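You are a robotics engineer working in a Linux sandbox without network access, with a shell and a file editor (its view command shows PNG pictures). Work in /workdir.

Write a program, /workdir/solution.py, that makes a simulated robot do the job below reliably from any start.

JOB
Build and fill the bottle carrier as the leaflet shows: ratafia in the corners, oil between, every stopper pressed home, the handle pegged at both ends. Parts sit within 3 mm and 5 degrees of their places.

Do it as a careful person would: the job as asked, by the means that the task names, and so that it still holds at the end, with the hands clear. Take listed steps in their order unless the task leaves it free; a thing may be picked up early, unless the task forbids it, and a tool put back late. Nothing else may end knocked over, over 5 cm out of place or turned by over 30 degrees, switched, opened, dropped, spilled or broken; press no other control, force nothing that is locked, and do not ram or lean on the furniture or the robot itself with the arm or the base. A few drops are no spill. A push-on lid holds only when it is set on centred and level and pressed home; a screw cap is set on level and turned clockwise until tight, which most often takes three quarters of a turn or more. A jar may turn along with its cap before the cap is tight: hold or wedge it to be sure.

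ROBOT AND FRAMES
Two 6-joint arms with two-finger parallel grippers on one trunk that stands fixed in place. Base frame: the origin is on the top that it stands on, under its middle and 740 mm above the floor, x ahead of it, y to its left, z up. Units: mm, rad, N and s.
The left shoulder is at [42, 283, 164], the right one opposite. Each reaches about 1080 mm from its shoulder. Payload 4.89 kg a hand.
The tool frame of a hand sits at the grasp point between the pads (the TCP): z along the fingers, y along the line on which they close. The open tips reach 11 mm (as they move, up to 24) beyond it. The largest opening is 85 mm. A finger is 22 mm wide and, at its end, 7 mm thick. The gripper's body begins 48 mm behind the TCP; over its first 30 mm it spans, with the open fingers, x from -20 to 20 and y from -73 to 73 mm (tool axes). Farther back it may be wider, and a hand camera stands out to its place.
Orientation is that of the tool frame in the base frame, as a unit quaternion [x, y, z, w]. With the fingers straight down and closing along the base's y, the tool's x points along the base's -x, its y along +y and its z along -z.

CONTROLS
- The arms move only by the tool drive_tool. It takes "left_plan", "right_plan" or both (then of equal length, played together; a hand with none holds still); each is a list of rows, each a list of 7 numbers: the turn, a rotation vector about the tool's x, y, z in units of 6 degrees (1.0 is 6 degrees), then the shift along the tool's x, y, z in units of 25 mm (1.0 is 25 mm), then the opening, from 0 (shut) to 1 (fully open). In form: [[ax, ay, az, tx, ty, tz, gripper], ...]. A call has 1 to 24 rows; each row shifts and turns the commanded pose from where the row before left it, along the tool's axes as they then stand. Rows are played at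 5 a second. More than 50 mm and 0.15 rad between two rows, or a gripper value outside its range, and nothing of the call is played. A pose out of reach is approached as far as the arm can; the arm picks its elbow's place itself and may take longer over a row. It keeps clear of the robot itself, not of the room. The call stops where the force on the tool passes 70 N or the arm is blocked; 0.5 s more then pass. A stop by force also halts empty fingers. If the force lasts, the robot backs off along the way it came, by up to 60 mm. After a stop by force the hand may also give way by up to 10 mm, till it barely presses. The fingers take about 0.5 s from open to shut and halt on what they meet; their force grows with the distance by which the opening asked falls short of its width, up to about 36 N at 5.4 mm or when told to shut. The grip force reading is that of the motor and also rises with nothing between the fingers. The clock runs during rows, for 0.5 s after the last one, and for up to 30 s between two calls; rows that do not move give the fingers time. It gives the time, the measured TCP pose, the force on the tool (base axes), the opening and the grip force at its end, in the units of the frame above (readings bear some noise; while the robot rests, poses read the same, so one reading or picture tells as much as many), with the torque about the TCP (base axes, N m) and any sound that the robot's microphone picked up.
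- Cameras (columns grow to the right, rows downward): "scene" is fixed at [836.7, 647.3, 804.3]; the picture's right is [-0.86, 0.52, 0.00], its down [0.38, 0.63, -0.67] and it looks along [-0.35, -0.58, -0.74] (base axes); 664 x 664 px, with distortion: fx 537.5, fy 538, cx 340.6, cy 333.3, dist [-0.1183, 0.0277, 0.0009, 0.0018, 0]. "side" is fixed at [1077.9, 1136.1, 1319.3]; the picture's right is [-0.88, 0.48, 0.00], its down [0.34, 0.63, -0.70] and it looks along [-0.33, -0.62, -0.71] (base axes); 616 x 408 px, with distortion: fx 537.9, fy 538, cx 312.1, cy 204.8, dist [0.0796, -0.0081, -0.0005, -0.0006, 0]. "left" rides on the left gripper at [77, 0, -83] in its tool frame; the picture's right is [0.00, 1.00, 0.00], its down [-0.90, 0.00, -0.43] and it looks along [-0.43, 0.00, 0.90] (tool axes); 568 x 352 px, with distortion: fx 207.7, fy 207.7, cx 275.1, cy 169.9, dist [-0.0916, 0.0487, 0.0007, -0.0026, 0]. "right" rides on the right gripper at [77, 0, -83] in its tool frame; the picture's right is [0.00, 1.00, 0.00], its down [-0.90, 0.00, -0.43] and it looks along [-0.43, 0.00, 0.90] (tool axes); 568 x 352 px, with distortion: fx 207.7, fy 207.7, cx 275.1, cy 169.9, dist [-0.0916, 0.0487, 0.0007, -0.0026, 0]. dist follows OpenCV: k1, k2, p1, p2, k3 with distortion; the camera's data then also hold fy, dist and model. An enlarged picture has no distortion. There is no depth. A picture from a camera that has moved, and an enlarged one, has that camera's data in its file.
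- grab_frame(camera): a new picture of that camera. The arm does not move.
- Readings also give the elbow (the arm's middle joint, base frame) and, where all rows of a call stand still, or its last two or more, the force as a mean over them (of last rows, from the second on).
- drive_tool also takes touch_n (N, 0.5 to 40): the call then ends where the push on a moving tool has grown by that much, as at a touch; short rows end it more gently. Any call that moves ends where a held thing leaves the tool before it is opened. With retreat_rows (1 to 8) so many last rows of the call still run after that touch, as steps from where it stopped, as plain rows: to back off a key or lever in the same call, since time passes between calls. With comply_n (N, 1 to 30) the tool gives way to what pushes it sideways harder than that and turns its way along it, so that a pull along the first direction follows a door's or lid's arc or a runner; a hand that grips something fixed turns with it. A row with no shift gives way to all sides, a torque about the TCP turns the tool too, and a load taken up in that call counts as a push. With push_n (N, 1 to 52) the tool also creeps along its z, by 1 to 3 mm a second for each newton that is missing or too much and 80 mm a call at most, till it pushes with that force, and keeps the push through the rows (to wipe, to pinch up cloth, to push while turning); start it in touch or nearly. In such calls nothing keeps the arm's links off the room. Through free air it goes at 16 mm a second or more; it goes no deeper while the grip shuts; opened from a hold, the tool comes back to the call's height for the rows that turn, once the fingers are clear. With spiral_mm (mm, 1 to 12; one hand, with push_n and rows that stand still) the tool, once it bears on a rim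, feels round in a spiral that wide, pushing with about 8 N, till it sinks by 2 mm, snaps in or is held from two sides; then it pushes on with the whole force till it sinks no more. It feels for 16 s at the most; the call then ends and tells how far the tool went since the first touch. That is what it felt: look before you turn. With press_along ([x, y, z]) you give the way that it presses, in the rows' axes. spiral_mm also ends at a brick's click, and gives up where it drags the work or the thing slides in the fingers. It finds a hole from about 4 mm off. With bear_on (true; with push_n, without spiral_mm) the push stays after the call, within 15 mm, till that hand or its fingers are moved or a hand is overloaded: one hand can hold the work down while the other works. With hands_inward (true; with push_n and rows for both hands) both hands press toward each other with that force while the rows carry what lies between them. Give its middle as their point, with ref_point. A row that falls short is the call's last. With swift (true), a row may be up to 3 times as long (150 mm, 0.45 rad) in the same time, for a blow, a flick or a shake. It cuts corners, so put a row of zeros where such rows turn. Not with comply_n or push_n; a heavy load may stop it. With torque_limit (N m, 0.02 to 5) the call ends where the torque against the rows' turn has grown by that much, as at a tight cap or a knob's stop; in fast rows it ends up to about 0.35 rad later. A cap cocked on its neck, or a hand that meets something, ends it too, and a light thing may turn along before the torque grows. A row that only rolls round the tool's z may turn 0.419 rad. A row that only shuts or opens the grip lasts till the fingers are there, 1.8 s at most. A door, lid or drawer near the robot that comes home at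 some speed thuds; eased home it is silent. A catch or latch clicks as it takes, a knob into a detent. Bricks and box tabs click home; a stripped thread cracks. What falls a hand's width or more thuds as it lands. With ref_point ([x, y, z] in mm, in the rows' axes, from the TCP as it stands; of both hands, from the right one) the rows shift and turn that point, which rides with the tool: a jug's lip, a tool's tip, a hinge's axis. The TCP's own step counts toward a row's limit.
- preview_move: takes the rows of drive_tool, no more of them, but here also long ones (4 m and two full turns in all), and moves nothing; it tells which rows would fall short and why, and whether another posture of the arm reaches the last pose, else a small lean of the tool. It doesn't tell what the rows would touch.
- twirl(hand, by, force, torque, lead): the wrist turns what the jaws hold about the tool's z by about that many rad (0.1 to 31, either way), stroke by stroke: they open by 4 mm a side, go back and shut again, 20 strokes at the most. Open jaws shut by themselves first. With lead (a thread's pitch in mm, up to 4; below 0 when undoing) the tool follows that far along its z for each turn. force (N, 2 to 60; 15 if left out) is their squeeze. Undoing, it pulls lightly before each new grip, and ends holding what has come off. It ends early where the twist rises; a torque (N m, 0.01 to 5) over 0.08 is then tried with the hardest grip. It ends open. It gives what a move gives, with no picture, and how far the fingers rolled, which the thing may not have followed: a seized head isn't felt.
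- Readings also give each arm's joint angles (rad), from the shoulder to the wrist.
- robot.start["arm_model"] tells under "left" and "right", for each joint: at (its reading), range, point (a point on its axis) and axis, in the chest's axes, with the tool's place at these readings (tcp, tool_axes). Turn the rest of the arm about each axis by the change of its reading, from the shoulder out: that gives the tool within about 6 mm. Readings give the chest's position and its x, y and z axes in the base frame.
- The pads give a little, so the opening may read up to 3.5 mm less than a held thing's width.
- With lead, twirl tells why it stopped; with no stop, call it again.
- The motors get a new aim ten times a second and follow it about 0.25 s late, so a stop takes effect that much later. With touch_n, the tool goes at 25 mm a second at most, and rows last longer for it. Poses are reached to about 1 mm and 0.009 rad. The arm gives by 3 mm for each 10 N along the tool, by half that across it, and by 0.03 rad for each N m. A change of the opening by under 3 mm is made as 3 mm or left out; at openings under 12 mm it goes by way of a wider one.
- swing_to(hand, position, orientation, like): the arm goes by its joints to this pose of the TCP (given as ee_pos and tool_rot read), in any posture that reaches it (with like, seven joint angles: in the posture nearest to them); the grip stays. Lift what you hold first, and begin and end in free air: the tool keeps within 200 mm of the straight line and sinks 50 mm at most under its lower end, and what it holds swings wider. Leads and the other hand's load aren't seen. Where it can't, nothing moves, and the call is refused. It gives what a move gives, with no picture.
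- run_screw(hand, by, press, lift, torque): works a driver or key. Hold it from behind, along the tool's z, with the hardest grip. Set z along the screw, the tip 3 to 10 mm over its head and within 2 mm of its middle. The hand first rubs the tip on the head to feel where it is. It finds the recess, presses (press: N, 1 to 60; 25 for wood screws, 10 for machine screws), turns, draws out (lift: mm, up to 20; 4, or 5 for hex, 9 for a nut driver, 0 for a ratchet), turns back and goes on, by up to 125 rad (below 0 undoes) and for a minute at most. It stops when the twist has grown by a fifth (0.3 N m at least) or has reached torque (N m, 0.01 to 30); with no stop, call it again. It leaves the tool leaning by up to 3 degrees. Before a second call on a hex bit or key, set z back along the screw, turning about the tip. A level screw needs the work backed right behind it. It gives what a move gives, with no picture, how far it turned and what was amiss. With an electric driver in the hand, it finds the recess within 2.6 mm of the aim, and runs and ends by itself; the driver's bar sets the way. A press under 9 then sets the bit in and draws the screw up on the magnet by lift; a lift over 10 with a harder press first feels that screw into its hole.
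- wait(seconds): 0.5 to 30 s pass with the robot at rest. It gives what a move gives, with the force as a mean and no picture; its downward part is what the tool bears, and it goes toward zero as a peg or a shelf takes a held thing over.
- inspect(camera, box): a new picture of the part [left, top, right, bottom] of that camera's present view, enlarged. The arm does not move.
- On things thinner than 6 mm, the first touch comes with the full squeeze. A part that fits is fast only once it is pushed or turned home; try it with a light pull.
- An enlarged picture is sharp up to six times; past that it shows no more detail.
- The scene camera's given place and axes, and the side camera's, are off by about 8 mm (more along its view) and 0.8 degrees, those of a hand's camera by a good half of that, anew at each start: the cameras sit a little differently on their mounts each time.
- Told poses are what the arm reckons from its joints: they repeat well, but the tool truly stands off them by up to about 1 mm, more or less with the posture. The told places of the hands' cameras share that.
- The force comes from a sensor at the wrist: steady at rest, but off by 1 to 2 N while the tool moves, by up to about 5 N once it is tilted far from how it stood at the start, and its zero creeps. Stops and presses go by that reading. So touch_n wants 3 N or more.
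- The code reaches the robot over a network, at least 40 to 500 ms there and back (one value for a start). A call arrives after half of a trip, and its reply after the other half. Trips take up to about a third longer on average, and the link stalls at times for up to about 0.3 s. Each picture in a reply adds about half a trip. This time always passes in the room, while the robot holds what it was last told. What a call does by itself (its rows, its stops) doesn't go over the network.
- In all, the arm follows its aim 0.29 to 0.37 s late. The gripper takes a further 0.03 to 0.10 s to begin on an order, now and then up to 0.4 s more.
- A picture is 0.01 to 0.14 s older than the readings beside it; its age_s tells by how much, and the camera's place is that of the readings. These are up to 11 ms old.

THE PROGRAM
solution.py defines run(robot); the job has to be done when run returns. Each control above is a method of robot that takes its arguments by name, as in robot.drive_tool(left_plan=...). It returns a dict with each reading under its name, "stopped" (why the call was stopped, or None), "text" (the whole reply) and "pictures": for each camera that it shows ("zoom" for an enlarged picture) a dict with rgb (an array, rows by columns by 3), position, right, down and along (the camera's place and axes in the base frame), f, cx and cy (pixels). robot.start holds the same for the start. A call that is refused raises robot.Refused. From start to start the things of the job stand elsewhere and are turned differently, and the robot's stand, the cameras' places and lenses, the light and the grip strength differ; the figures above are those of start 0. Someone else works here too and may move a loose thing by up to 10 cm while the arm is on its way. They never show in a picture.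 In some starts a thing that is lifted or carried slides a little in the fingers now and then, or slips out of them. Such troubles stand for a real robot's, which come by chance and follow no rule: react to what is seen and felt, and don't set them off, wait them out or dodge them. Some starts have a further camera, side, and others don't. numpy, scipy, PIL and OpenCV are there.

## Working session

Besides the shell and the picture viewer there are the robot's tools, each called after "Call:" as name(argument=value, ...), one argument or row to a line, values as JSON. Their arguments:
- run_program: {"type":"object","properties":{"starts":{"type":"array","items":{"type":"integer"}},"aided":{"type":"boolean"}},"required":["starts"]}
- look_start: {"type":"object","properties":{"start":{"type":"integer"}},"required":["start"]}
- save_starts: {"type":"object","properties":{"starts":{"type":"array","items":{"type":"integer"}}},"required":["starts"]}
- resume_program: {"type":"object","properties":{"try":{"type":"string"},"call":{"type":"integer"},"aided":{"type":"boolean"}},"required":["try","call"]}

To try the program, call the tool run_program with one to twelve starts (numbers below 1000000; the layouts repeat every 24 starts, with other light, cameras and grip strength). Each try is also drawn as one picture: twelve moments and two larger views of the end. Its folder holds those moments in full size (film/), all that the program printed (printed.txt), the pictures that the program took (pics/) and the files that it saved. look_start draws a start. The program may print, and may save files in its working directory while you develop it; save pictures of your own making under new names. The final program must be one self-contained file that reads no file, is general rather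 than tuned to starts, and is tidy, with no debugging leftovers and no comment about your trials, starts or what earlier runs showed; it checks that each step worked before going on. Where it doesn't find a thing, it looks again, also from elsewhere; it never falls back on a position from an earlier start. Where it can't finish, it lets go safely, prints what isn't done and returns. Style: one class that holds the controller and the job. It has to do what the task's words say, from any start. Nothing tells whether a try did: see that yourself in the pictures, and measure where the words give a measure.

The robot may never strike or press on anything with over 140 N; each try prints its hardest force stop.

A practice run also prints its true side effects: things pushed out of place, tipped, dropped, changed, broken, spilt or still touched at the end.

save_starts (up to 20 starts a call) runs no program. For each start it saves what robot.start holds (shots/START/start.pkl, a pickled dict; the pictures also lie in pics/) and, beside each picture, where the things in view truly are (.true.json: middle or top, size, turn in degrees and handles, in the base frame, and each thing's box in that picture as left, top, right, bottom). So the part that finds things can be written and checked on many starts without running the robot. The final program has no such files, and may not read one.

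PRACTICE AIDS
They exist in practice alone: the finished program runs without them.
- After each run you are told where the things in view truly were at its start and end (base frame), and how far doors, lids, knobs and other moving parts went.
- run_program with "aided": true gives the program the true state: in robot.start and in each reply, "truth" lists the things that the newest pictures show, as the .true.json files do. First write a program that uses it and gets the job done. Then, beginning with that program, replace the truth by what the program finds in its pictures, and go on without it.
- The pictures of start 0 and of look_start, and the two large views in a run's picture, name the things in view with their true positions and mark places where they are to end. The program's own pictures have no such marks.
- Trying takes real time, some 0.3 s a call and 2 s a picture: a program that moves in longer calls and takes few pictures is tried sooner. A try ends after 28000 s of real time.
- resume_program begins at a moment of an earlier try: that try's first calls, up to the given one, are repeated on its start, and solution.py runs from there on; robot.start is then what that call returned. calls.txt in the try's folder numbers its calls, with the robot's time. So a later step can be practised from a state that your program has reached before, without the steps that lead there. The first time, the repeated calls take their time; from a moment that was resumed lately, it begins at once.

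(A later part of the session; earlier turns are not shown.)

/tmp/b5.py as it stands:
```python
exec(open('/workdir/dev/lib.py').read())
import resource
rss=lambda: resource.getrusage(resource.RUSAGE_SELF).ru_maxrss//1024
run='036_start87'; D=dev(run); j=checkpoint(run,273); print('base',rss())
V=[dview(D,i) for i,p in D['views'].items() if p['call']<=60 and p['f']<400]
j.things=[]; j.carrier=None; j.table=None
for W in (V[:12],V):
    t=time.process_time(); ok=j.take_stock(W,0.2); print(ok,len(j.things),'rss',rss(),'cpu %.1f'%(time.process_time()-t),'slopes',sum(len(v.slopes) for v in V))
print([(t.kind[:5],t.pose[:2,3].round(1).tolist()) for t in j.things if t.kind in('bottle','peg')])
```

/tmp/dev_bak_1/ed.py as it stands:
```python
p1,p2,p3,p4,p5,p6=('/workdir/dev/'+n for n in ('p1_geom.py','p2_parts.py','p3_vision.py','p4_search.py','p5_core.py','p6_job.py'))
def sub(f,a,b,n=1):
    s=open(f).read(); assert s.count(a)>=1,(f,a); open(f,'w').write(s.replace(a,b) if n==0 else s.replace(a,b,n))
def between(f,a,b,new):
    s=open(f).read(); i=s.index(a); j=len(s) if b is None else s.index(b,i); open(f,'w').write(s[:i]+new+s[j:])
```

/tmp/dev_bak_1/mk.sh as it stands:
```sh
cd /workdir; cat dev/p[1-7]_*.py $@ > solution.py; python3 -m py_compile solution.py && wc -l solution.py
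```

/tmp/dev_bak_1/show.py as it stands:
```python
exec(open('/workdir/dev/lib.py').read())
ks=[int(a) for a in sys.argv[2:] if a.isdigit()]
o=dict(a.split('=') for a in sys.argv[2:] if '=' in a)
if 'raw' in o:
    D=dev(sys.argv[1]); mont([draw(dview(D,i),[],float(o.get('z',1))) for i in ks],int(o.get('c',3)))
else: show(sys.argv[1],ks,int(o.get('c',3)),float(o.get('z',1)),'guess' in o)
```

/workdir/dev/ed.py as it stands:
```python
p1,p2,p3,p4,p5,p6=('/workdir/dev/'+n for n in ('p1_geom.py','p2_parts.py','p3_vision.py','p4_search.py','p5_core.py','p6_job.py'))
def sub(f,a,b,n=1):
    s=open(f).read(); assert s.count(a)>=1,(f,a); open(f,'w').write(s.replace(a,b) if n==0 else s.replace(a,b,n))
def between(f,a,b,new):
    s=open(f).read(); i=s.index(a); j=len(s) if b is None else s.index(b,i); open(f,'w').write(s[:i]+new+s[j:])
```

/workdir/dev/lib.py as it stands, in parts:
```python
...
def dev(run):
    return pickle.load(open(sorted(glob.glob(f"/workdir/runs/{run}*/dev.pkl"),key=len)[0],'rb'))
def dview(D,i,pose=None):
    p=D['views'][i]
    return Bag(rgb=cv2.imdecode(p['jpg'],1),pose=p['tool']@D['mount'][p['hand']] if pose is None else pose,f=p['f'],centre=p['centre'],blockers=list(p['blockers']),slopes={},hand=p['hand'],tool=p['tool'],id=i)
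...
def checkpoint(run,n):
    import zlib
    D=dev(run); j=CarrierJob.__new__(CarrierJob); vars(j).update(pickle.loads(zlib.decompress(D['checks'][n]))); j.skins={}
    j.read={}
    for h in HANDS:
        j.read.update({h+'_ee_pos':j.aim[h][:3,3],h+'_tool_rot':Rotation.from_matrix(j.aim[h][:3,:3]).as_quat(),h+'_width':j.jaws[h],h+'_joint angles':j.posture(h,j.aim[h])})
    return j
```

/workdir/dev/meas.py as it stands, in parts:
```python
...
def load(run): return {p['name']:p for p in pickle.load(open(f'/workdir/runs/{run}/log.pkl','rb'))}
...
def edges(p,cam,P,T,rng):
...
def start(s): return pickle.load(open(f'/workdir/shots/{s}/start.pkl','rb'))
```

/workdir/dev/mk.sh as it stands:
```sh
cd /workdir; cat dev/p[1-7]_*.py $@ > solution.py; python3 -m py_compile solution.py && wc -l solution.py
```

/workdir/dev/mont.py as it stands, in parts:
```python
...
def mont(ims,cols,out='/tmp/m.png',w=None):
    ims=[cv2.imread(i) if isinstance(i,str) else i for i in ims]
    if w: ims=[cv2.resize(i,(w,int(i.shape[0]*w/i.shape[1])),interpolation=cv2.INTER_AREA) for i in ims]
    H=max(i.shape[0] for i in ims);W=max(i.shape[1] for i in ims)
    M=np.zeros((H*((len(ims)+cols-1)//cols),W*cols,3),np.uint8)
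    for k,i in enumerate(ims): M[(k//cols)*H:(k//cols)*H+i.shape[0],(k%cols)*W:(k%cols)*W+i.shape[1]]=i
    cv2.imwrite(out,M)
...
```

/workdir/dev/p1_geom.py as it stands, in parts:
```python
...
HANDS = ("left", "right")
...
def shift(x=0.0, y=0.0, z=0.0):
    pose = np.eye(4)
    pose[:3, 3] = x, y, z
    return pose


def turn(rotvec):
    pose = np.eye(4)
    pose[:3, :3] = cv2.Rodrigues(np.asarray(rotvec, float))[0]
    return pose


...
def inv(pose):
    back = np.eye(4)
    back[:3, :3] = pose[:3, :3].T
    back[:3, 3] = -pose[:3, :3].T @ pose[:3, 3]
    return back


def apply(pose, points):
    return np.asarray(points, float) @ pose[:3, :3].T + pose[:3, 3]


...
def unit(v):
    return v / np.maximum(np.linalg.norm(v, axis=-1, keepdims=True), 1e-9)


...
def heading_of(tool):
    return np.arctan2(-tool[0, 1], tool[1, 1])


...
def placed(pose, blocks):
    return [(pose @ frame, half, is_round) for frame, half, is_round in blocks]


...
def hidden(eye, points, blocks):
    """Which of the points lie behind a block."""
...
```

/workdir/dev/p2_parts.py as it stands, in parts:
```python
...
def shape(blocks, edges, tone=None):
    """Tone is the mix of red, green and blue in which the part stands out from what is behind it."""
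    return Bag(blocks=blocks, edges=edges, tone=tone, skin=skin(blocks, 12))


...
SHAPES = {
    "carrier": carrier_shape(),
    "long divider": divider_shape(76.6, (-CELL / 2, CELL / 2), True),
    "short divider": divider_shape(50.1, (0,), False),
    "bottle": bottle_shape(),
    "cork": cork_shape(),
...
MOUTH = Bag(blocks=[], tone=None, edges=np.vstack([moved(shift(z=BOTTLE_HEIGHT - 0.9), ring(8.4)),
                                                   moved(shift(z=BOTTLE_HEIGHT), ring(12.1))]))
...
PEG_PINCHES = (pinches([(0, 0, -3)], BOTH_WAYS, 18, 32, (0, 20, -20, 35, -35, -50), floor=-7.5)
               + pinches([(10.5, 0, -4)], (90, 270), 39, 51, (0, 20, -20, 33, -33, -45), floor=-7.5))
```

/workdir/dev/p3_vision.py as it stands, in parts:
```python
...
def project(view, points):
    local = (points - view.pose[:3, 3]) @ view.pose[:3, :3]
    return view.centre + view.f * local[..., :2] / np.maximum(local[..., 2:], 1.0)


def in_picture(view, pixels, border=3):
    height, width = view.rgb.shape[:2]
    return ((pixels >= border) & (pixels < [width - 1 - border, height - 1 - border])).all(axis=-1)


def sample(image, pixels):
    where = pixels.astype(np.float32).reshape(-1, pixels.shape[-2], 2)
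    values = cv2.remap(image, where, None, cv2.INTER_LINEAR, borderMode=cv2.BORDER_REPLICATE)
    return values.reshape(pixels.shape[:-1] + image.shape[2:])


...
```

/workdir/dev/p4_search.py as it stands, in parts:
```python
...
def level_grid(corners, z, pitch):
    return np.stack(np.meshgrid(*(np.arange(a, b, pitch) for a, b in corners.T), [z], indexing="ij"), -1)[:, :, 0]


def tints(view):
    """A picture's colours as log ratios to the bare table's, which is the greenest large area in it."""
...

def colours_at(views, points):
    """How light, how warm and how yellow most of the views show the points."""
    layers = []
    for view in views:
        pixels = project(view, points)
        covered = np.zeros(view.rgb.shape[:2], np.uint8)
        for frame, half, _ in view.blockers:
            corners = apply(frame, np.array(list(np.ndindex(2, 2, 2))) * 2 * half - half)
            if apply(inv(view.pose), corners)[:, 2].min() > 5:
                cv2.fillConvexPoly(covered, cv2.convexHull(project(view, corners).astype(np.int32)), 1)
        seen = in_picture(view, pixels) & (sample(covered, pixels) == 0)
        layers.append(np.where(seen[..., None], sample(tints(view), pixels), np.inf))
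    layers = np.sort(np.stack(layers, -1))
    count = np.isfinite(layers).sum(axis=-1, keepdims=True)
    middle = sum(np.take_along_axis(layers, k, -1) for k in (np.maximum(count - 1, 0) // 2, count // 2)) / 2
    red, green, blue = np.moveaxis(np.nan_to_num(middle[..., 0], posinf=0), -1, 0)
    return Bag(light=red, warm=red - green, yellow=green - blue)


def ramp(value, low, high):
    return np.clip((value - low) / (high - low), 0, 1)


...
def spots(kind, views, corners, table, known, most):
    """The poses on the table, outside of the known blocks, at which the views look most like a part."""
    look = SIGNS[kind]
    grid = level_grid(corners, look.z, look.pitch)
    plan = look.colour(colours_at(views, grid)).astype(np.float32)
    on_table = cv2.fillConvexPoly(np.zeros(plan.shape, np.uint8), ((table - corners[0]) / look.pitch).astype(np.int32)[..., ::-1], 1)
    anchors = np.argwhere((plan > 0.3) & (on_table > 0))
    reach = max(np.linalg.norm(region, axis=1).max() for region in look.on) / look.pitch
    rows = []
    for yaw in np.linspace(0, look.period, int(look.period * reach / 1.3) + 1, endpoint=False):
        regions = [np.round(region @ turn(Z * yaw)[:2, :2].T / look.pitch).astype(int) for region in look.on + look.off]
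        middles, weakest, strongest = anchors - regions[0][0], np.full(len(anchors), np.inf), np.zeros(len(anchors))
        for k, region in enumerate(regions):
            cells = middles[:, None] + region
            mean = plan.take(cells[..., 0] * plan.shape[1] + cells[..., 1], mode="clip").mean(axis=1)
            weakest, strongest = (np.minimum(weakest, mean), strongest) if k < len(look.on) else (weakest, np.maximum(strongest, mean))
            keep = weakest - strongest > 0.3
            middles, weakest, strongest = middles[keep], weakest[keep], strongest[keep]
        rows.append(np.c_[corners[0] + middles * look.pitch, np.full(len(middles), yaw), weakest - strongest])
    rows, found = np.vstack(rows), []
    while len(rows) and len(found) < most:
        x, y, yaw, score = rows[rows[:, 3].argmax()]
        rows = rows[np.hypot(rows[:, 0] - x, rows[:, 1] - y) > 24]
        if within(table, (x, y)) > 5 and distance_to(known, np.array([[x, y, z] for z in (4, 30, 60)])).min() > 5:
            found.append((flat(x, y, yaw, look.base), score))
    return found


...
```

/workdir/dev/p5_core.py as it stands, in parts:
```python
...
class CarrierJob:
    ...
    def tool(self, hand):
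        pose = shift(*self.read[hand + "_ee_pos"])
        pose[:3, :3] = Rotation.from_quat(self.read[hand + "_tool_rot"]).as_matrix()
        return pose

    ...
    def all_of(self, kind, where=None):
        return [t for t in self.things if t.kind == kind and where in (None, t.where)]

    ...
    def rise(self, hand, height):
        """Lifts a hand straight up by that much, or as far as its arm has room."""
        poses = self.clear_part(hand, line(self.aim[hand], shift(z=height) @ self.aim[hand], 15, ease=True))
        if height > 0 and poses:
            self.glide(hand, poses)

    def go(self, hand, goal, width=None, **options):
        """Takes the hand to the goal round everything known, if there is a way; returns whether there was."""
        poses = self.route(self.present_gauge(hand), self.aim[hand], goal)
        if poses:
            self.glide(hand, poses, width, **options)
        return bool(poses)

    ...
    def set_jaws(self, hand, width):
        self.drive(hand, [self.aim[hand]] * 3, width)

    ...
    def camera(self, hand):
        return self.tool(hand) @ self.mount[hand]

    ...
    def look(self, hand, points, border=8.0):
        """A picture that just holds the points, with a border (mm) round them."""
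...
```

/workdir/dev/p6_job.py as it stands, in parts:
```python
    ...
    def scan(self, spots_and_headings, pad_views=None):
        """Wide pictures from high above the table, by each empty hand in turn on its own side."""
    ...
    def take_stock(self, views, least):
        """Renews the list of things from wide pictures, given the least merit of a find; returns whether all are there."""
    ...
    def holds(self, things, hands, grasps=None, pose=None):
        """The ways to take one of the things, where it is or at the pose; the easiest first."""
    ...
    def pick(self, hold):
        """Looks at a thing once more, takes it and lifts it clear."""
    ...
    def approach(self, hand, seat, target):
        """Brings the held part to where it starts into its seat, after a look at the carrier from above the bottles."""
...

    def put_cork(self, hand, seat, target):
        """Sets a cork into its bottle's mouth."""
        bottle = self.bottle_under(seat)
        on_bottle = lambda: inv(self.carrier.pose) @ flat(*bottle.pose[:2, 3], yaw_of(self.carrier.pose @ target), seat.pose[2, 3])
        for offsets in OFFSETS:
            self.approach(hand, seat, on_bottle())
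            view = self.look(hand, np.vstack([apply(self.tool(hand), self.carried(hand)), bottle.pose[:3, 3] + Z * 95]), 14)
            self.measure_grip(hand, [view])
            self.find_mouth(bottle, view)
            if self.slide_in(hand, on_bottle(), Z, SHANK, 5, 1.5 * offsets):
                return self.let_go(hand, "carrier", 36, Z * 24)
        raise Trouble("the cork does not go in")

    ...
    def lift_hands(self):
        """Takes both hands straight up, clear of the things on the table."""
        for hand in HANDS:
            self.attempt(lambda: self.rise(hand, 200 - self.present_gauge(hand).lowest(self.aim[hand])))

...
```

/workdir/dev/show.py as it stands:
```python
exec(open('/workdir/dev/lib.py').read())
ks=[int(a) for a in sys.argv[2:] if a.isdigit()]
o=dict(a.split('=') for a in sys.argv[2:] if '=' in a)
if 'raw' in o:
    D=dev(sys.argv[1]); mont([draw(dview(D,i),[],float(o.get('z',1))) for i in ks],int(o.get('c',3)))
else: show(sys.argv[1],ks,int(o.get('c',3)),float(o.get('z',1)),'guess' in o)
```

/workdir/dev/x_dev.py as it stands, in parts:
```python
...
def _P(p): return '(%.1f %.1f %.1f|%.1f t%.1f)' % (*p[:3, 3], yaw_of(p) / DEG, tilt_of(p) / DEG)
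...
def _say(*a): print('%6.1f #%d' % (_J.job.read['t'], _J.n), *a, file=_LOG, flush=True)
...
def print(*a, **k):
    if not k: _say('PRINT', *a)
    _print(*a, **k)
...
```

```bash
cd /workdir; python3 - <<'E'
exec(open('/workdir/dev/ed.py').read())
between(p4,'def colours_at(views, points):','def ramp(','''def uncovered_tints(view):
    """A picture's tints, infinite where one of its blockers stands before the table."""
    image = tints(view).copy()
    for frame, half, _ in view.blockers:
        corners = apply(frame, np.array(list(np.ndindex(2, 2, 2))) * 2 * half - half)
        if apply(inv(view.pose), corners)[:, 2].min() > 5:
            cv2.fillConvexPoly(image, cv2.convexHull(project(view, corners).astype(np.int32)), (np.inf,) * 3)
    return image


def colours_at(views, points):
    """How light, how warm and how yellow most of the views show a grid of points."""
    images, strips = [uncovered_tints(view) for view in views], []
    for strip in np.array_split(points, len(points) // 40 + 1):
        pixels = [project(view, strip) for view in views]
        layers = np.sort(np.stack([np.where(in_picture(view, at)[..., None], sample(image, at), np.inf)
                                   for view, image, at in zip(views, images, pixels)], -1))
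        count = np.isfinite(layers).sum(axis=-1, keepdims=True)
        strips.append(sum(np.take_along_axis(layers, k, -1) for k in (np.maximum(count - 1, 0) // 2, count // 2)) / 2)
    red, green, blue = np.moveaxis(np.nan_to_num(np.vstack(strips)[..., 0], posinf=0), -1, 0)
    return Bag(light=red, warm=red - green, yellow=green - blue)


''')
sub(p6,'''            self.approach(hand, seat, on_bottle())
''','''            self.approach(hand, seat, on_bottle())
            self.uncover(hand, apply(bottle.pose, MOUTH.edges[:, :3]))
''',1)
sub(p6,'''    def put_cork(self''','''    def uncover(self, hand, points):
        """Shifts a hand along its heading until the part in it hides few of the points from its camera."""
        thing, ahead = self.load[hand], turn(Z * heading_of(self.aim[hand]))[:3, 0]
        poses = [shift(*ahead * step) @ self.aim[hand] for step in (0, -10, -20, 10, -30, 20, 30)]
        covered = [hidden((pose @ self.mount[hand])[:3, 3], points, placed(pose @ thing.grip, SHAPES[thing.kind].blocks)).mean()
                   for pose in poses]
        if covered[0] > 0.25:
            self.go(hand, poses[np.argmin(np.maximum(covered, 0.1))])

    def put_cork(self''',1)
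E
grep -n "def between" -A6 dev/ed.py; python3 /tmp/b5.py
```

```text
4:def between(f,a,b,new):
5-    s=open(f).read(); i=s.index(a); j=len(s) if b is None else s.index(b,i); open(f,'w').write(s[:i]+new+s[j:])
base 138
False 28 rss 517 cpu 15.6 slopes 12
True 30 rss 672 cpu 18.9 slopes 24
[('bottl', [166.5, 336.2]), ('bottl', [141.8, -238.2]), ('bottl', [140.5, 145.9]), ('bottl', [20.3, -181.9]), ('bottl', [167.5, -138.8]), ('bottl', [61.3, 180.6]), ('peg', [77.5, 48.6]), ('peg', [85.9, -120.0])]
```

```bash
cd /workdir; cat > /tmp/b6.py <<'E'
exec(open('/workdir/dev/lib.py').read())
import tracemalloc
run='036_start87'; D=dev(run); j=checkpoint(run,273)
V=[dview(D,i) for i,p in D['views'].items() if p['call']<=60 and p['f']<400]
j.things=[]; j.carrier=None; j.table=None
tracemalloc.start()
def wrapf(name):
    old=globals()[name]
    def new(*a,**k):
        tracemalloc.reset_peak(); c0=tracemalloc.get_traced_memory()[0]; t=time.process_time(); r=old(*a,**k); c,p=tracemalloc.get_traced_memory()
        if p-c0>4e7: print(name,a[0] if isinstance(a[0],str) else '',(p-c0)>>20,'now',c>>20,'cpu %.1f'%(time.process_time()-t))
        return r
    globals()[name]=new
for n in ('spots','fit','table_top'): wrapf(n)
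j.take_stock(V[:12],0.2); print(tracemalloc.get_traced_memory()[0]>>20)
E
python3 /tmp/b6.py
```

```text
table_top  59 now 27 cpu 0.3
fit  56 now 73 cpu 0.4
spots carrier 51 now 82 cpu 2.5
fit  38 now 109 cpu 0.2
spots handle 51 now 109 cpu 2.3
fit  38 now 136 cpu 0.3
spots long divider 51 now 136 cpu 1.1
spots short divider 51 now 136 cpu 0.8
spots cork 51 now 136 cpu 0.3
spots bottle 165 now 136 cpu 1.1
spots peg 68 now 137 cpu 1.8
136
```

```bash
cd /workdir; python3 - <<'E'
exec(open('/workdir/dev/ed.py').read())
sub(p4,'anchors = np.argwhere((plan > 0.3) & (on_table > 0))','anchors, stride = np.flatnonzero((plan > 0.3) & (on_table > 0)), (plan.shape[1], 1)',1)
sub(p4,'regions = [np.round(region @ turn(Z * yaw)[:2, :2].T / look.pitch).astype(int) for region in look.on + look.off]','regions = [np.round(region @ turn(Z * yaw)[:2, :2].T / look.pitch).astype(int) @ stride for region in look.on + look.off]',1)
sub(p4,'''            cells = middles[:, None] + region
            mean = plan.take(cells[..., 0] * plan.shape[1] + cells[..., 1], mode="clip").mean(axis=1)
''','''            mean = sum(plan.take(middles + offset, mode="clip") for offset in region) / len(region)
''',1)
sub(p4,'np.c_[corners[0] + middles * look.pitch, np.full','np.c_[grid.reshape(-1, 3).take(middles, axis=0, mode="clip")[:, :2], np.full',1)
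E
python3 /tmp/b5.py; python3 dev/show.py 036_start72 raw=1 c=3 $(python3 - <<'E'
import pickle
D=pickle.load(open('/workdir/runs/036_start72/dev.pkl','rb'))
print(' '.join(str(i) for i,p in D['views'].items() if 96<p['call']<110))
E
)
```

```text
base 138
False 28 rss 354 cpu 8.0 slopes 12
True 30 rss 536 cpu 10.9 slopes 24
[('bottl', [166.5, 336.2]), ('bottl', [141.8, -238.2]), ('bottl', [140.5, 145.9]), ('bottl', [20.3, -181.9]), ('bottl', [167.5, -138.8]), ('bottl', [61.3, 180.6]), ('peg', [77.5, 48.6]), ('peg', [85.9, -120.0])]
```

View /tmp/m.png

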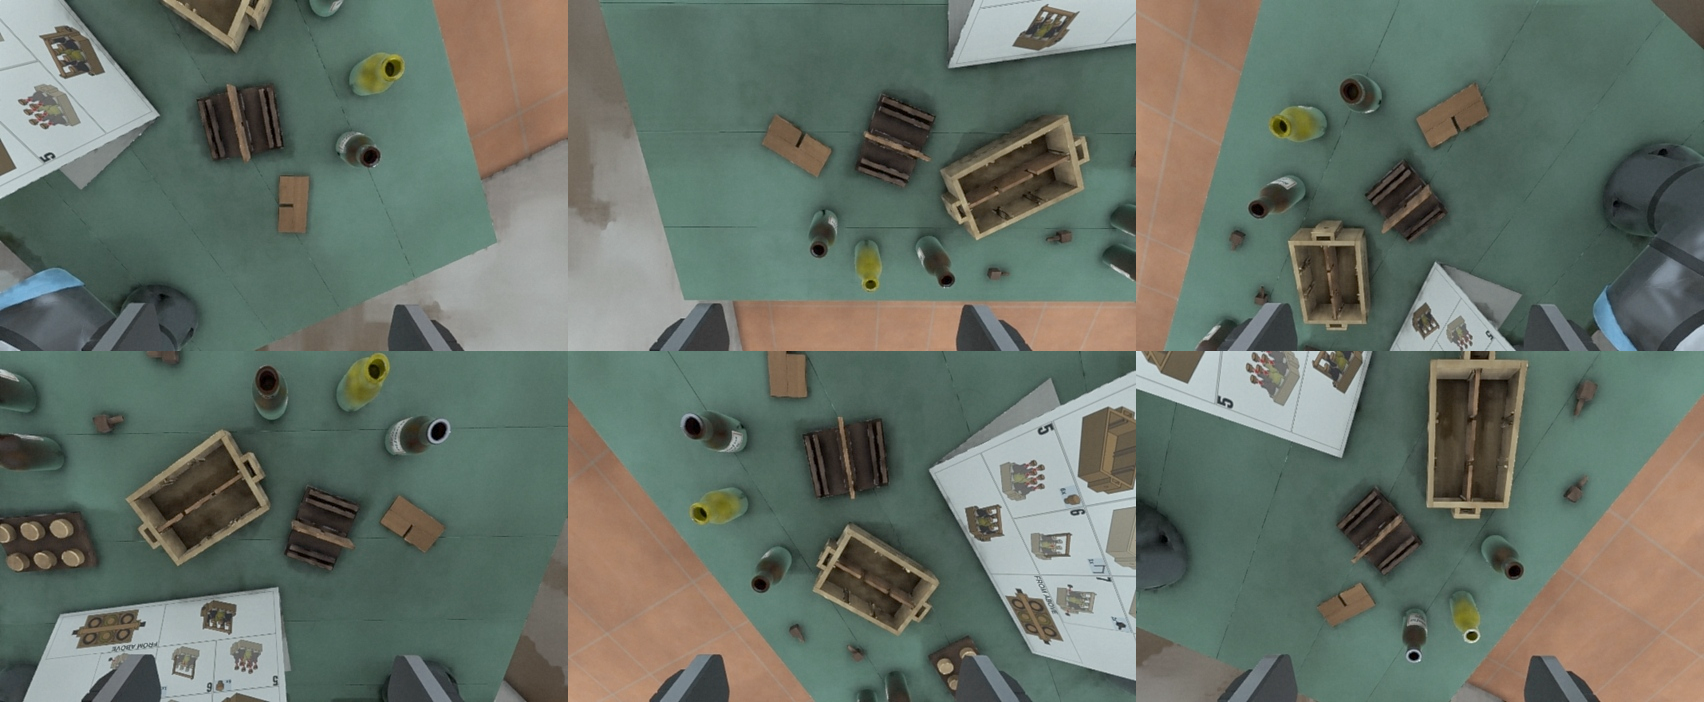

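```bash
cd /workdir; cat > dev/x_drop.py <<'E'

def _drop_build(s):
    rng = np.random.default_rng(int(s.carrier.pose[0, 3] * 10))
    for kind in ("long divider", "short divider", "cork", "cork", "cork", "cork", "peg", "peg", "bottle", "bottle", "handle"):
        try:
            things = [t for t in s.all_of(kind, "table")]
            hold = next(filter(s.can_fetch, s.holds(things[:3], HANDS, PEG_PINCHES if kind == "peg" else None)), None)
            if hold is None: continue
            s.pick(hold); hand = hold.hand
            h = rng.choice([0, 40, 110]); s.rise(hand, h)
            if rng.random() < 0.5 and h > 100:
                way = unit((s.carrier.pose - s.aim[hand])[:3, 3] * [1, 1, 0]) * 70
                s.go(hand, shift(*way) @ s.aim[hand])
            _say('DROP', kind, h, _P(s.tool(hand) @ hold.thing.grip))
            s.load[hand] = None; s.things = [t for t in s.things if t is not hold.thing]
            s.set_jaws(hand, hold.grasp.opening); s.rise(hand, 80)
            _say('HEARD', s.read.get('heard'))
        except Trouble as e:
            _say('PRINT', e); s.lift_hands()
    s.lift_hands()
    _say('FINAL SCAN')
    truth = {}
    old = CarrierJob.call
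    def call(s, *a, **k):
        r = old(s, *a, **k)
        tr = r.get('truth') or []
        for t in (tr['things'] if isinstance(tr, dict) else tr): truth[t['name'], tuple(np.round(np.array(t['centre']) / 5))] = t
        return r
    CarrierJob.call = call
    s.scan([(430, 265, h) for h in (120, 0, -120)] + [(440, 130, h) for h in (-179, -60, 60)])
    x = np.clip(s.carrier.pose[0, 3] + 70, 270, 540)
    s.scan([(x, 110, h) for h in (90, -30, -150)] + [(x, 260, h) for h in (-170, -50, 70)])
    for t in truth.values(): _say('TRUTH', t['name'], t['centre'], t['yaw'], t['tilt'])
CarrierJob.build = _drop_build
CarrierJob.undone = lambda s: []
E
sh dev/mk.sh dev/x_dev.py dev/x_drop.py
```

```text
1931 solution.py
```

Call:
run_program(
  starts=[3,4,13,87],
  aided=true,
)

```text
start 3: the program ran to its end; ended at 526 s after 201 calls; force stops 0; side effects: none; picture: runs/038_start3/film.png
truly, at the start (base frame, mm): wooden bottle carrier middle [438.0, 37.0, 29.0], turned 93.0 degrees; long divider middle [365.0, -185.0, 37.0], turned 83.0 degrees; short divider middle [454.0, -196.0, 37.0], turned 83.0 degrees; short divider middle [410.0, -190.0, 37.0], turned 83.0 degrees; small ratafia bottle middle [584.0, -93.0, 63.0], turned -86.0 degrees; small oil bottle middle [519.0, -201.0, 63.0], turned 101.0 degrees; small ratafia bottle middle [532.0, -291.0, 63.0], turned 94.0 degrees; small ratafia bottle middle [498.0, 220.0, 63.0], turned 105.0 degrees; small oil bottle middle [480.0, 348.0, 63.0], turned 89.0 degrees; small ratafia bottle middle [611.0, 246.0, 63.0], turned 83.0 degrees; carrier handle middle [464.0, 475.0, 100.0], turned 178.0 degrees; handle peg middle [615.0, 45.0, 9.0], turned -90.0 degrees; handle peg middle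 [559.0, 111.0, 9.0], turned -84.0 degrees; cork stopper middle [368.0, 191.0, 21.0], turned 75.0 degrees; cork stopper middle [381.0, 237.0, 21.0], turned 75.0 degrees; cork stopper middle [393.0, 284.0, 21.0], turned 75.0 degrees
truly, at the end (base frame, mm): wooden bottle carrier middle [438.0, 37.0, 29.0], turned 93.0 degrees; long divider middle [365.0, -185.0, 37.0], turned 83.0 degrees; short divider middle [454.0, -196.0, 37.0], turned 83.0 degrees; short divider middle [410.0, -192.0, 37.0], turned 83.0 degrees; small ratafia bottle middle [584.0, -93.0, 63.0], turned -86.0 degrees; small oil bottle middle [519.0, -201.0, 63.0], turned 101.0 degrees; small ratafia bottle middle [532.0, -290.0, 63.0], turned 96.0 degrees; small ratafia bottle middle [498.0, 220.0, 63.0], turned 105.0 degrees; small oil bottle middle [480.0, 348.0, 63.0], turned 89.0 degrees; small ratafia bottle middle [611.0, 246.0, 63.0], turned 80.0 degrees; carrier handle middle [465.0, 475.0, 100.0], turned 178.0 degrees; handle peg middle [542.0, 112.0, 9.0], turned -165.0 degrees; handle peg middle [538.0, 301.0, 9.0], turned -82.0 degrees; cork stopper middle [368.0, 191.0, 21.0], turned 75.0 degrees; cork stopper middle [381.0, 237.0, 21.0], turned 75.0 degrees; cork stopper middle [393.0, 284.0, 21.0], turned 73.0 degrees
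The carrier is built and filled.

start 4: the program ran to its end; ended at 535 s after 206 calls; force stops 0; side effects: none; picture: runs/038_start4/film.png
truly, at the start (base frame, mm): wooden bottle carrier middle [435.0, -54.0, 29.0], turned 67.0 degrees; long divider middle [309.0, -321.0, 37.0], turned 116.0 degrees; short divider middle [390.0, -282.0, 37.0], turned 116.0 degrees; short divider middle [350.0, -302.0, 37.0], turned 116.0 degrees; small ratafia bottle middle [568.0, -223.0, 63.0], turned 97.0 degrees; small oil bottle middle [603.0, -295.0, 63.0], turned 52.0 degrees; small ratafia bottle middle [556.0, -406.0, 63.0], turned 77.0 degrees; small ratafia bottle middle [503.0, 125.0, 63.0], turned 126.0 degrees; small oil bottle middle [533.0, 245.0, 63.0], turned 113.0 degrees; small ratafia bottle middle [598.0, 119.0, 63.0], turned 35.0 degrees; carrier handle middle [420.0, 365.0, 100.0], turned 177.0 degrees; handle peg middle [589.0, -133.0, 9.0], turned 46.0 degrees; handle peg middle [580.0, 28.0, 9.0], turned 73.0 degrees; cork stopper middle [426.0, 149.0, 21.0], turned 87.0 degrees; cork stopper middle [428.0, 197.0, 21.0], turned 87.0 degrees; cork stopper middle [430.0, 245.0, 21.0], turned 87.0 degrees
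truly, at the end (base frame, mm): wooden bottle carrier middle [435.0, -54.0, 29.0], turned 67.0 degrees; long divider middle [355.0, -246.0, 32.0], turned 114.0 degrees; short divider middle [392.0, -281.0, 37.0], turned 115.0 degrees; short divider middle [349.0, -301.0, 37.0], turned 115.0 degrees; small ratafia bottle middle [525.0, -168.0, 63.0], turned 103.0 degrees; small oil bottle middle [603.0, -295.0, 63.0], turned 52.0 degrees; small ratafia bottle middle [556.0, -406.0, 63.0], turned 77.0 degrees; small ratafia bottle middle [503.0, 125.0, 63.0], turned 126.0 degrees; small oil bottle middle [532.0, 246.0, 63.0], turned 110.0 degrees; small ratafia bottle middle [598.0, 119.0, 63.0], turned 35.0 degrees; carrier handle middle [419.0, 365.0, 100.0], turned 177.0 degrees; handle peg middle [576.0, -122.0, 9.0], turned 43.0 degrees; handle peg middle [593.0, 16.0, 9.0], turned 77.0 degrees; cork stopper middle [430.0, 80.0, 15.0], turned 86.0 degrees; cork stopper middle [428.0, 197.0, 21.0], turned 84.0 degrees; cork stopper middle [430.0, 245.0, 21.0], turned 76.0 degrees
The carrier is built and filled.

start 13: the program ran to its end; ended at 460 s after 202 calls; force stops 0; side effects: none; picture: runs/038_start13/film.png
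truly, at the start (base frame, mm): wooden bottle carrier middle [412.0, 37.0, 29.0], turned 97.0 degrees; long divider middle [358.0, -172.0, 37.0], turned 61.0 degrees; short divider middle [437.0, -215.0, 37.0], turned 61.0 degrees; short divider middle [397.0, -194.0, 37.0], turned 61.0 degrees; small ratafia bottle middle [547.0, -101.0, 63.0], turned 88.0 degrees; small oil bottle middle [579.0, -201.0, 63.0], turned 80.0 degrees; small ratafia bottle middle [569.0, -299.0, 63.0], turned 69.0 degrees; small ratafia bottle middle [501.0, 196.0, 63.0], turned 100.0 degrees; small oil bottle middle [533.0, 336.0, 63.0], turned 104.0 degrees; small ratafia bottle middle [600.0, 283.0, 63.0], turned 83.0 degrees; carrier handle middle [334.0, 439.0, 100.0], turned -153.0 degrees; handle peg middle [525.0, 74.0, 9.0], turned -10.0 degrees; handle peg middle [601.0, 36.0, 9.0], turned 100.0 degrees; cork stopper middle [399.0, 189.0, 21.0], turned 82.0 degrees; cork stopper middle [406.0, 237.0, 21.0], turned 82.0 degrees; cork stopper middle [413.0, 284.0, 21.0], turned 82.0 degrees
truly, at the end (base frame, mm): wooden bottle carrier middle [412.0, 37.0, 29.0], turned 97.0 degrees; long divider middle [358.0, -172.0, 37.0], turned 61.0 degrees; short divider middle [445.0, -132.0, 32.0], turned 64.0 degrees; short divider middle [397.0, -194.0, 37.0], turned 61.0 degrees; small ratafia bottle middle [547.0, -101.0, 63.0], turned 88.0 degrees; small oil bottle middle [579.0, -201.0, 63.0], turned 80.0 degrees; small ratafia bottle middle [569.0, -299.0, 63.0], turned 69.0 degrees; small ratafia bottle middle [501.0, 197.0, 63.0], turned 107.0 degrees; small oil bottle middle [533.0, 336.0, 63.0], turned 104.0 degrees; small ratafia bottle middle [599.0, 283.0, 63.0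], turned 79.0 degrees; carrier handle middle [296.0, 512.0, 28.0], turned -151.0 degrees; handle peg middle [457.0, 55.0, 67.0], turned -11.0 degrees; handle peg middle [653.0, 43.0, 9.0], turned 171.0 degrees; cork stopper middle [399.0, 188.0, 21.0], turned 81.0 degrees; cork stopper middle [405.0, 229.0, 28.0], turned 29.0 degrees; cork stopper middle [413.0, 284.0, 21.0], turned 82.0 degrees
The carrier is built and filled.

start 87: the program ran to its end; ended at 457 s after 184 calls; force stops 0; side effects: none; picture: runs/038_start87/film.png
truly, at the start (base frame, mm): wooden bottle carrier middle [190.0, 0.0, 29.0], turned -90.0 degrees; long divider middle [331.0, 218.0, 37.0], turned -72.0 degrees; short divider middle [245.0, 191.0, 37.0], turned -72.0 degrees; short divider middle [288.0, 205.0, 37.0], turned -72.0 degrees; small ratafia bottle middle [62.0, 181.0, 63.0], turned -112.0 degrees; small oil bottle middle [141.0, 147.0, 63.0], turned -22.0 degrees; small ratafia bottle middle [167.0, 336.0, 63.0], turned -52.0 degrees; small ratafia bottle middle [168.0, -140.0, 63.0], turned -97.0 degrees; small oil bottle middle [142.0, -238.0, 63.0], turned -36.0 degrees; small ratafia bottle middle [21.0, -182.0, 63.0], turned -86.0 degrees; carrier handle middle [277.0, -398.0, 100.0], turned -16.0 degrees; handle peg middle [71.0, 58.0, 9.0], turned -55.0 degrees; handle peg middle [91.0, -111.0, 9.0], turned -119.0 degrees; cork stopper middle [315.0, -149.0, 21.0], turned -112.0 degrees; cork stopper middle [297.0, -194.0, 21.0], turned -112.0 degrees; cork stopper middle [279.0, -238.0, 21.0], turned -112.0 degrees
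truly, at the end (base frame, mm): wooden bottle carrier middle [190.0, 0.0, 29.0], turned -90.0 degrees; long divider middle [330.0, 218.0, 37.0], turned -73.0 degrees; short divider middle [244.0, 191.0, 37.0], turned -73.0 degrees; short divider middle [287.0, 205.0, 37.0], turned -73.0 degrees; small ratafia bottle middle [62.0, 181.0, 63.0], turned -112.0 degrees; small oil bottle middle [141.0, 147.0, 63.0], turned -22.0 degrees; small ratafia bottle middle [167.0, 336.0, 63.0], turned -52.0 degrees; small ratafia bottle middle [168.0, -140.0, 63.0], turned -98.0 degrees; small oil bottle middle [142.0, -238.0, 63.0], turned -30.0 degrees; small ratafia bottle middle [21.0, -182.0, 63.0], turned -86.0 degrees; carrier handle middle [288.0, -422.0, 100.0], turned -14.0 degrees; handle peg middle [71.0, 58.0, 9.0], turned -55.0 degrees; handle peg middle [52.0, -23.0, 9.0], turned -107.0 degrees; cork stopper middle [315.0, -149.0, 21.0], turned -112.0 degrees; cork stopper middle [297.0, -193.0, 21.0], turned -119.0 degrees; cork stopper middle [182.0, -312.0, 14.0], turned -96.0 degrees
The carrier is built and filled.
```

```bash
cd /workdir; for s in 3 4 13 87; do echo == $s; grep -E "DROP|PRINT|Error" runs/038_start$s/log.txt | cut -d' ' -f3- | sed 's/^#[0-9]* //' | cut -c1-90 | tr '\n' ';'; echo; grep TRUTH runs/038_start$s/log.txt | awk '$NF!="0" && $NF!="0.0"' | cut -c8-110; done; cat > /tmp/c1.py <<'E'
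exec(open('/workdir/dev/lib.py').read())
ims=[]
for s in (4,13,87):
    D=dev(f'038_start{s}'); ids=sorted(D['views'])[-24:]
    V=[dview(D,i) for i in ids]
    g=level_grid(np.array([[-40,-600],[720,600.]]),10,1.4)
    c=colours_at(V,g); r=c.light; gr=r-c.warm; b=gr-c.yellow
    im=np.clip(np.exp(np.dstack([b,gr,r]))*[95,110,80],0,255).astype('u1'); ims.append(im)
mont(ims,2)
E
python3 /tmp/c1.py
```

```text
== 3
DROP long divider 0 (365.0 -184.7 46.7|82.7 t0.5);DROP short divider 0 (409.9 -189.9 46.7|82.6 t0.6);DROP cork 0 (347.2 295.5 41.4|0.0 t0.5);DROP cork 0 (392.9 284.2 40.9|0.0 t0.0);DROP cork 110 (365.5 186.6 150.0|-0.4 t0.0);DROP cork 110 (362.5 146.6 150.6|0.1 t0.6);DROP peg 110 (559.9 100.8 153.7|96.7 t0.4);DROP peg 110 (545.3 32.0 153.5|90.2 t0.4);DROP bottle 0 (610.9 246.2 34.8|0.0 t0.0);DROP bottle 0 (531.7 -290.2 35.3|-0.0 t0.0);DROP handle 40 (463.6 473.8 86.6|178.4 t0.7);PRINT The carrier is built and filled.;
== 4
DROP long divider 110 (340.0 -257.5 71.1|115.6 t1.0);DROP short divider 0 (350.2 -301.0 46.8|115.8 t0.0);DROP cork 110 (430.0 245.2 150.1|-0.0 t0.0);DROP cork 0 (382.8 247.9 41.0|-0.0 t0.0);DROP cork 0 (428.3 197.4 41.0|0.5 t0.1);DROP cork 110 (429.4 79.7 150.8|-0.0 t0.0);DROP peg 0 (596.6 -125.1 43.8|-134.3 t0.0);DROP peg 110 (584.2 39.0 153.3|-107.3 t0.0);DROP bottle 0 (533.1 245.3 34.5|-0.0 t0.1);DROP bottle 110 (526.4 -167.8 144.4|0.0 t0.0);DROP handle 110 (419.8 366.0 156.3|177.2 t0.2);PRINT The carrier is built and filled.;
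#206 TRUTH long divider [355.0, -246.0, 32.0] 114.0 39
#206 TRUTH short divider [392.0, -281.0, 37.0] 115.0 8
== 13
97.5 #41 DROP long divider 0 (357.1 -172.3 46.4|61.1 t0.3);DROP short divider 110 (434.1 -145.7 156.5|61.3 t0.4);DROP cork 110 (378.5 222.9 150.4|-0.0 t0.0);DROP cork 110 (406.5 236.9 150.3|0.5 t0.0);PRINT the fingers met something on the way to the cork;PRINT the fingers met something on the way to the cork;DROP peg 110 (468.4 53.4 153.7|169.4 t0.0);DROP peg 40 (599.6 46.1 84.0|-79.6 t0.0);DROP bottle 40 (599.9 283.2 75.0|-0.1 t0.0);DROP bottle 110 (500.8 196.7 144.5|-0.0 t0.0);DROP handle 110 (333.1 441.6 156.7|27.4 t1.0);PRINT The carrier is built and filled.;
#202 TRUTH short divider [445.0, -132.0, 32.0] 64.0 9
#202 TRUTH carrier handle [296.0, 512.0, 28.0] -151.0 102
#202 TRUTH handle peg [653.0, 43.0, 9.0] 171.0 180
#202 TRUTH cork stopper [405.0, 229.0, 28.0] 29.0 85
== 87
DROP long divider 110 (330.1 218.5 156.6|107.5 t0.1);DROP short divider 0 (286.6 203.7 46.9|107.1 t0.1);DROP cork 110 (254.6 -171.6 150.7|0.5 t0.1);DROP cork 110 (341.5 -210.8 151.3|0.0 t0.3);DROP cork 40 (297.2 -193.0 81.4|-0.0 t0.0);DROP cork 0 (323.7 -255.5 41.4|0.0 t0.3);DROP peg 40 (85.9 -120.8 84.0|60.9 t0.0);DROP bottle 40 (142.4 -238.9 74.9|0.1 t0.3);DROP bottle 0 (168.0 -139.3 34.7|0.0 t0.0);DROP handle 0 (277.4 -397.4 46.4|164.1 t1.2);PRINT The carrier is built and filled.;
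#184 TRUTH cork stopper [182.0, -312.0, 14.0] -96.0 90
```

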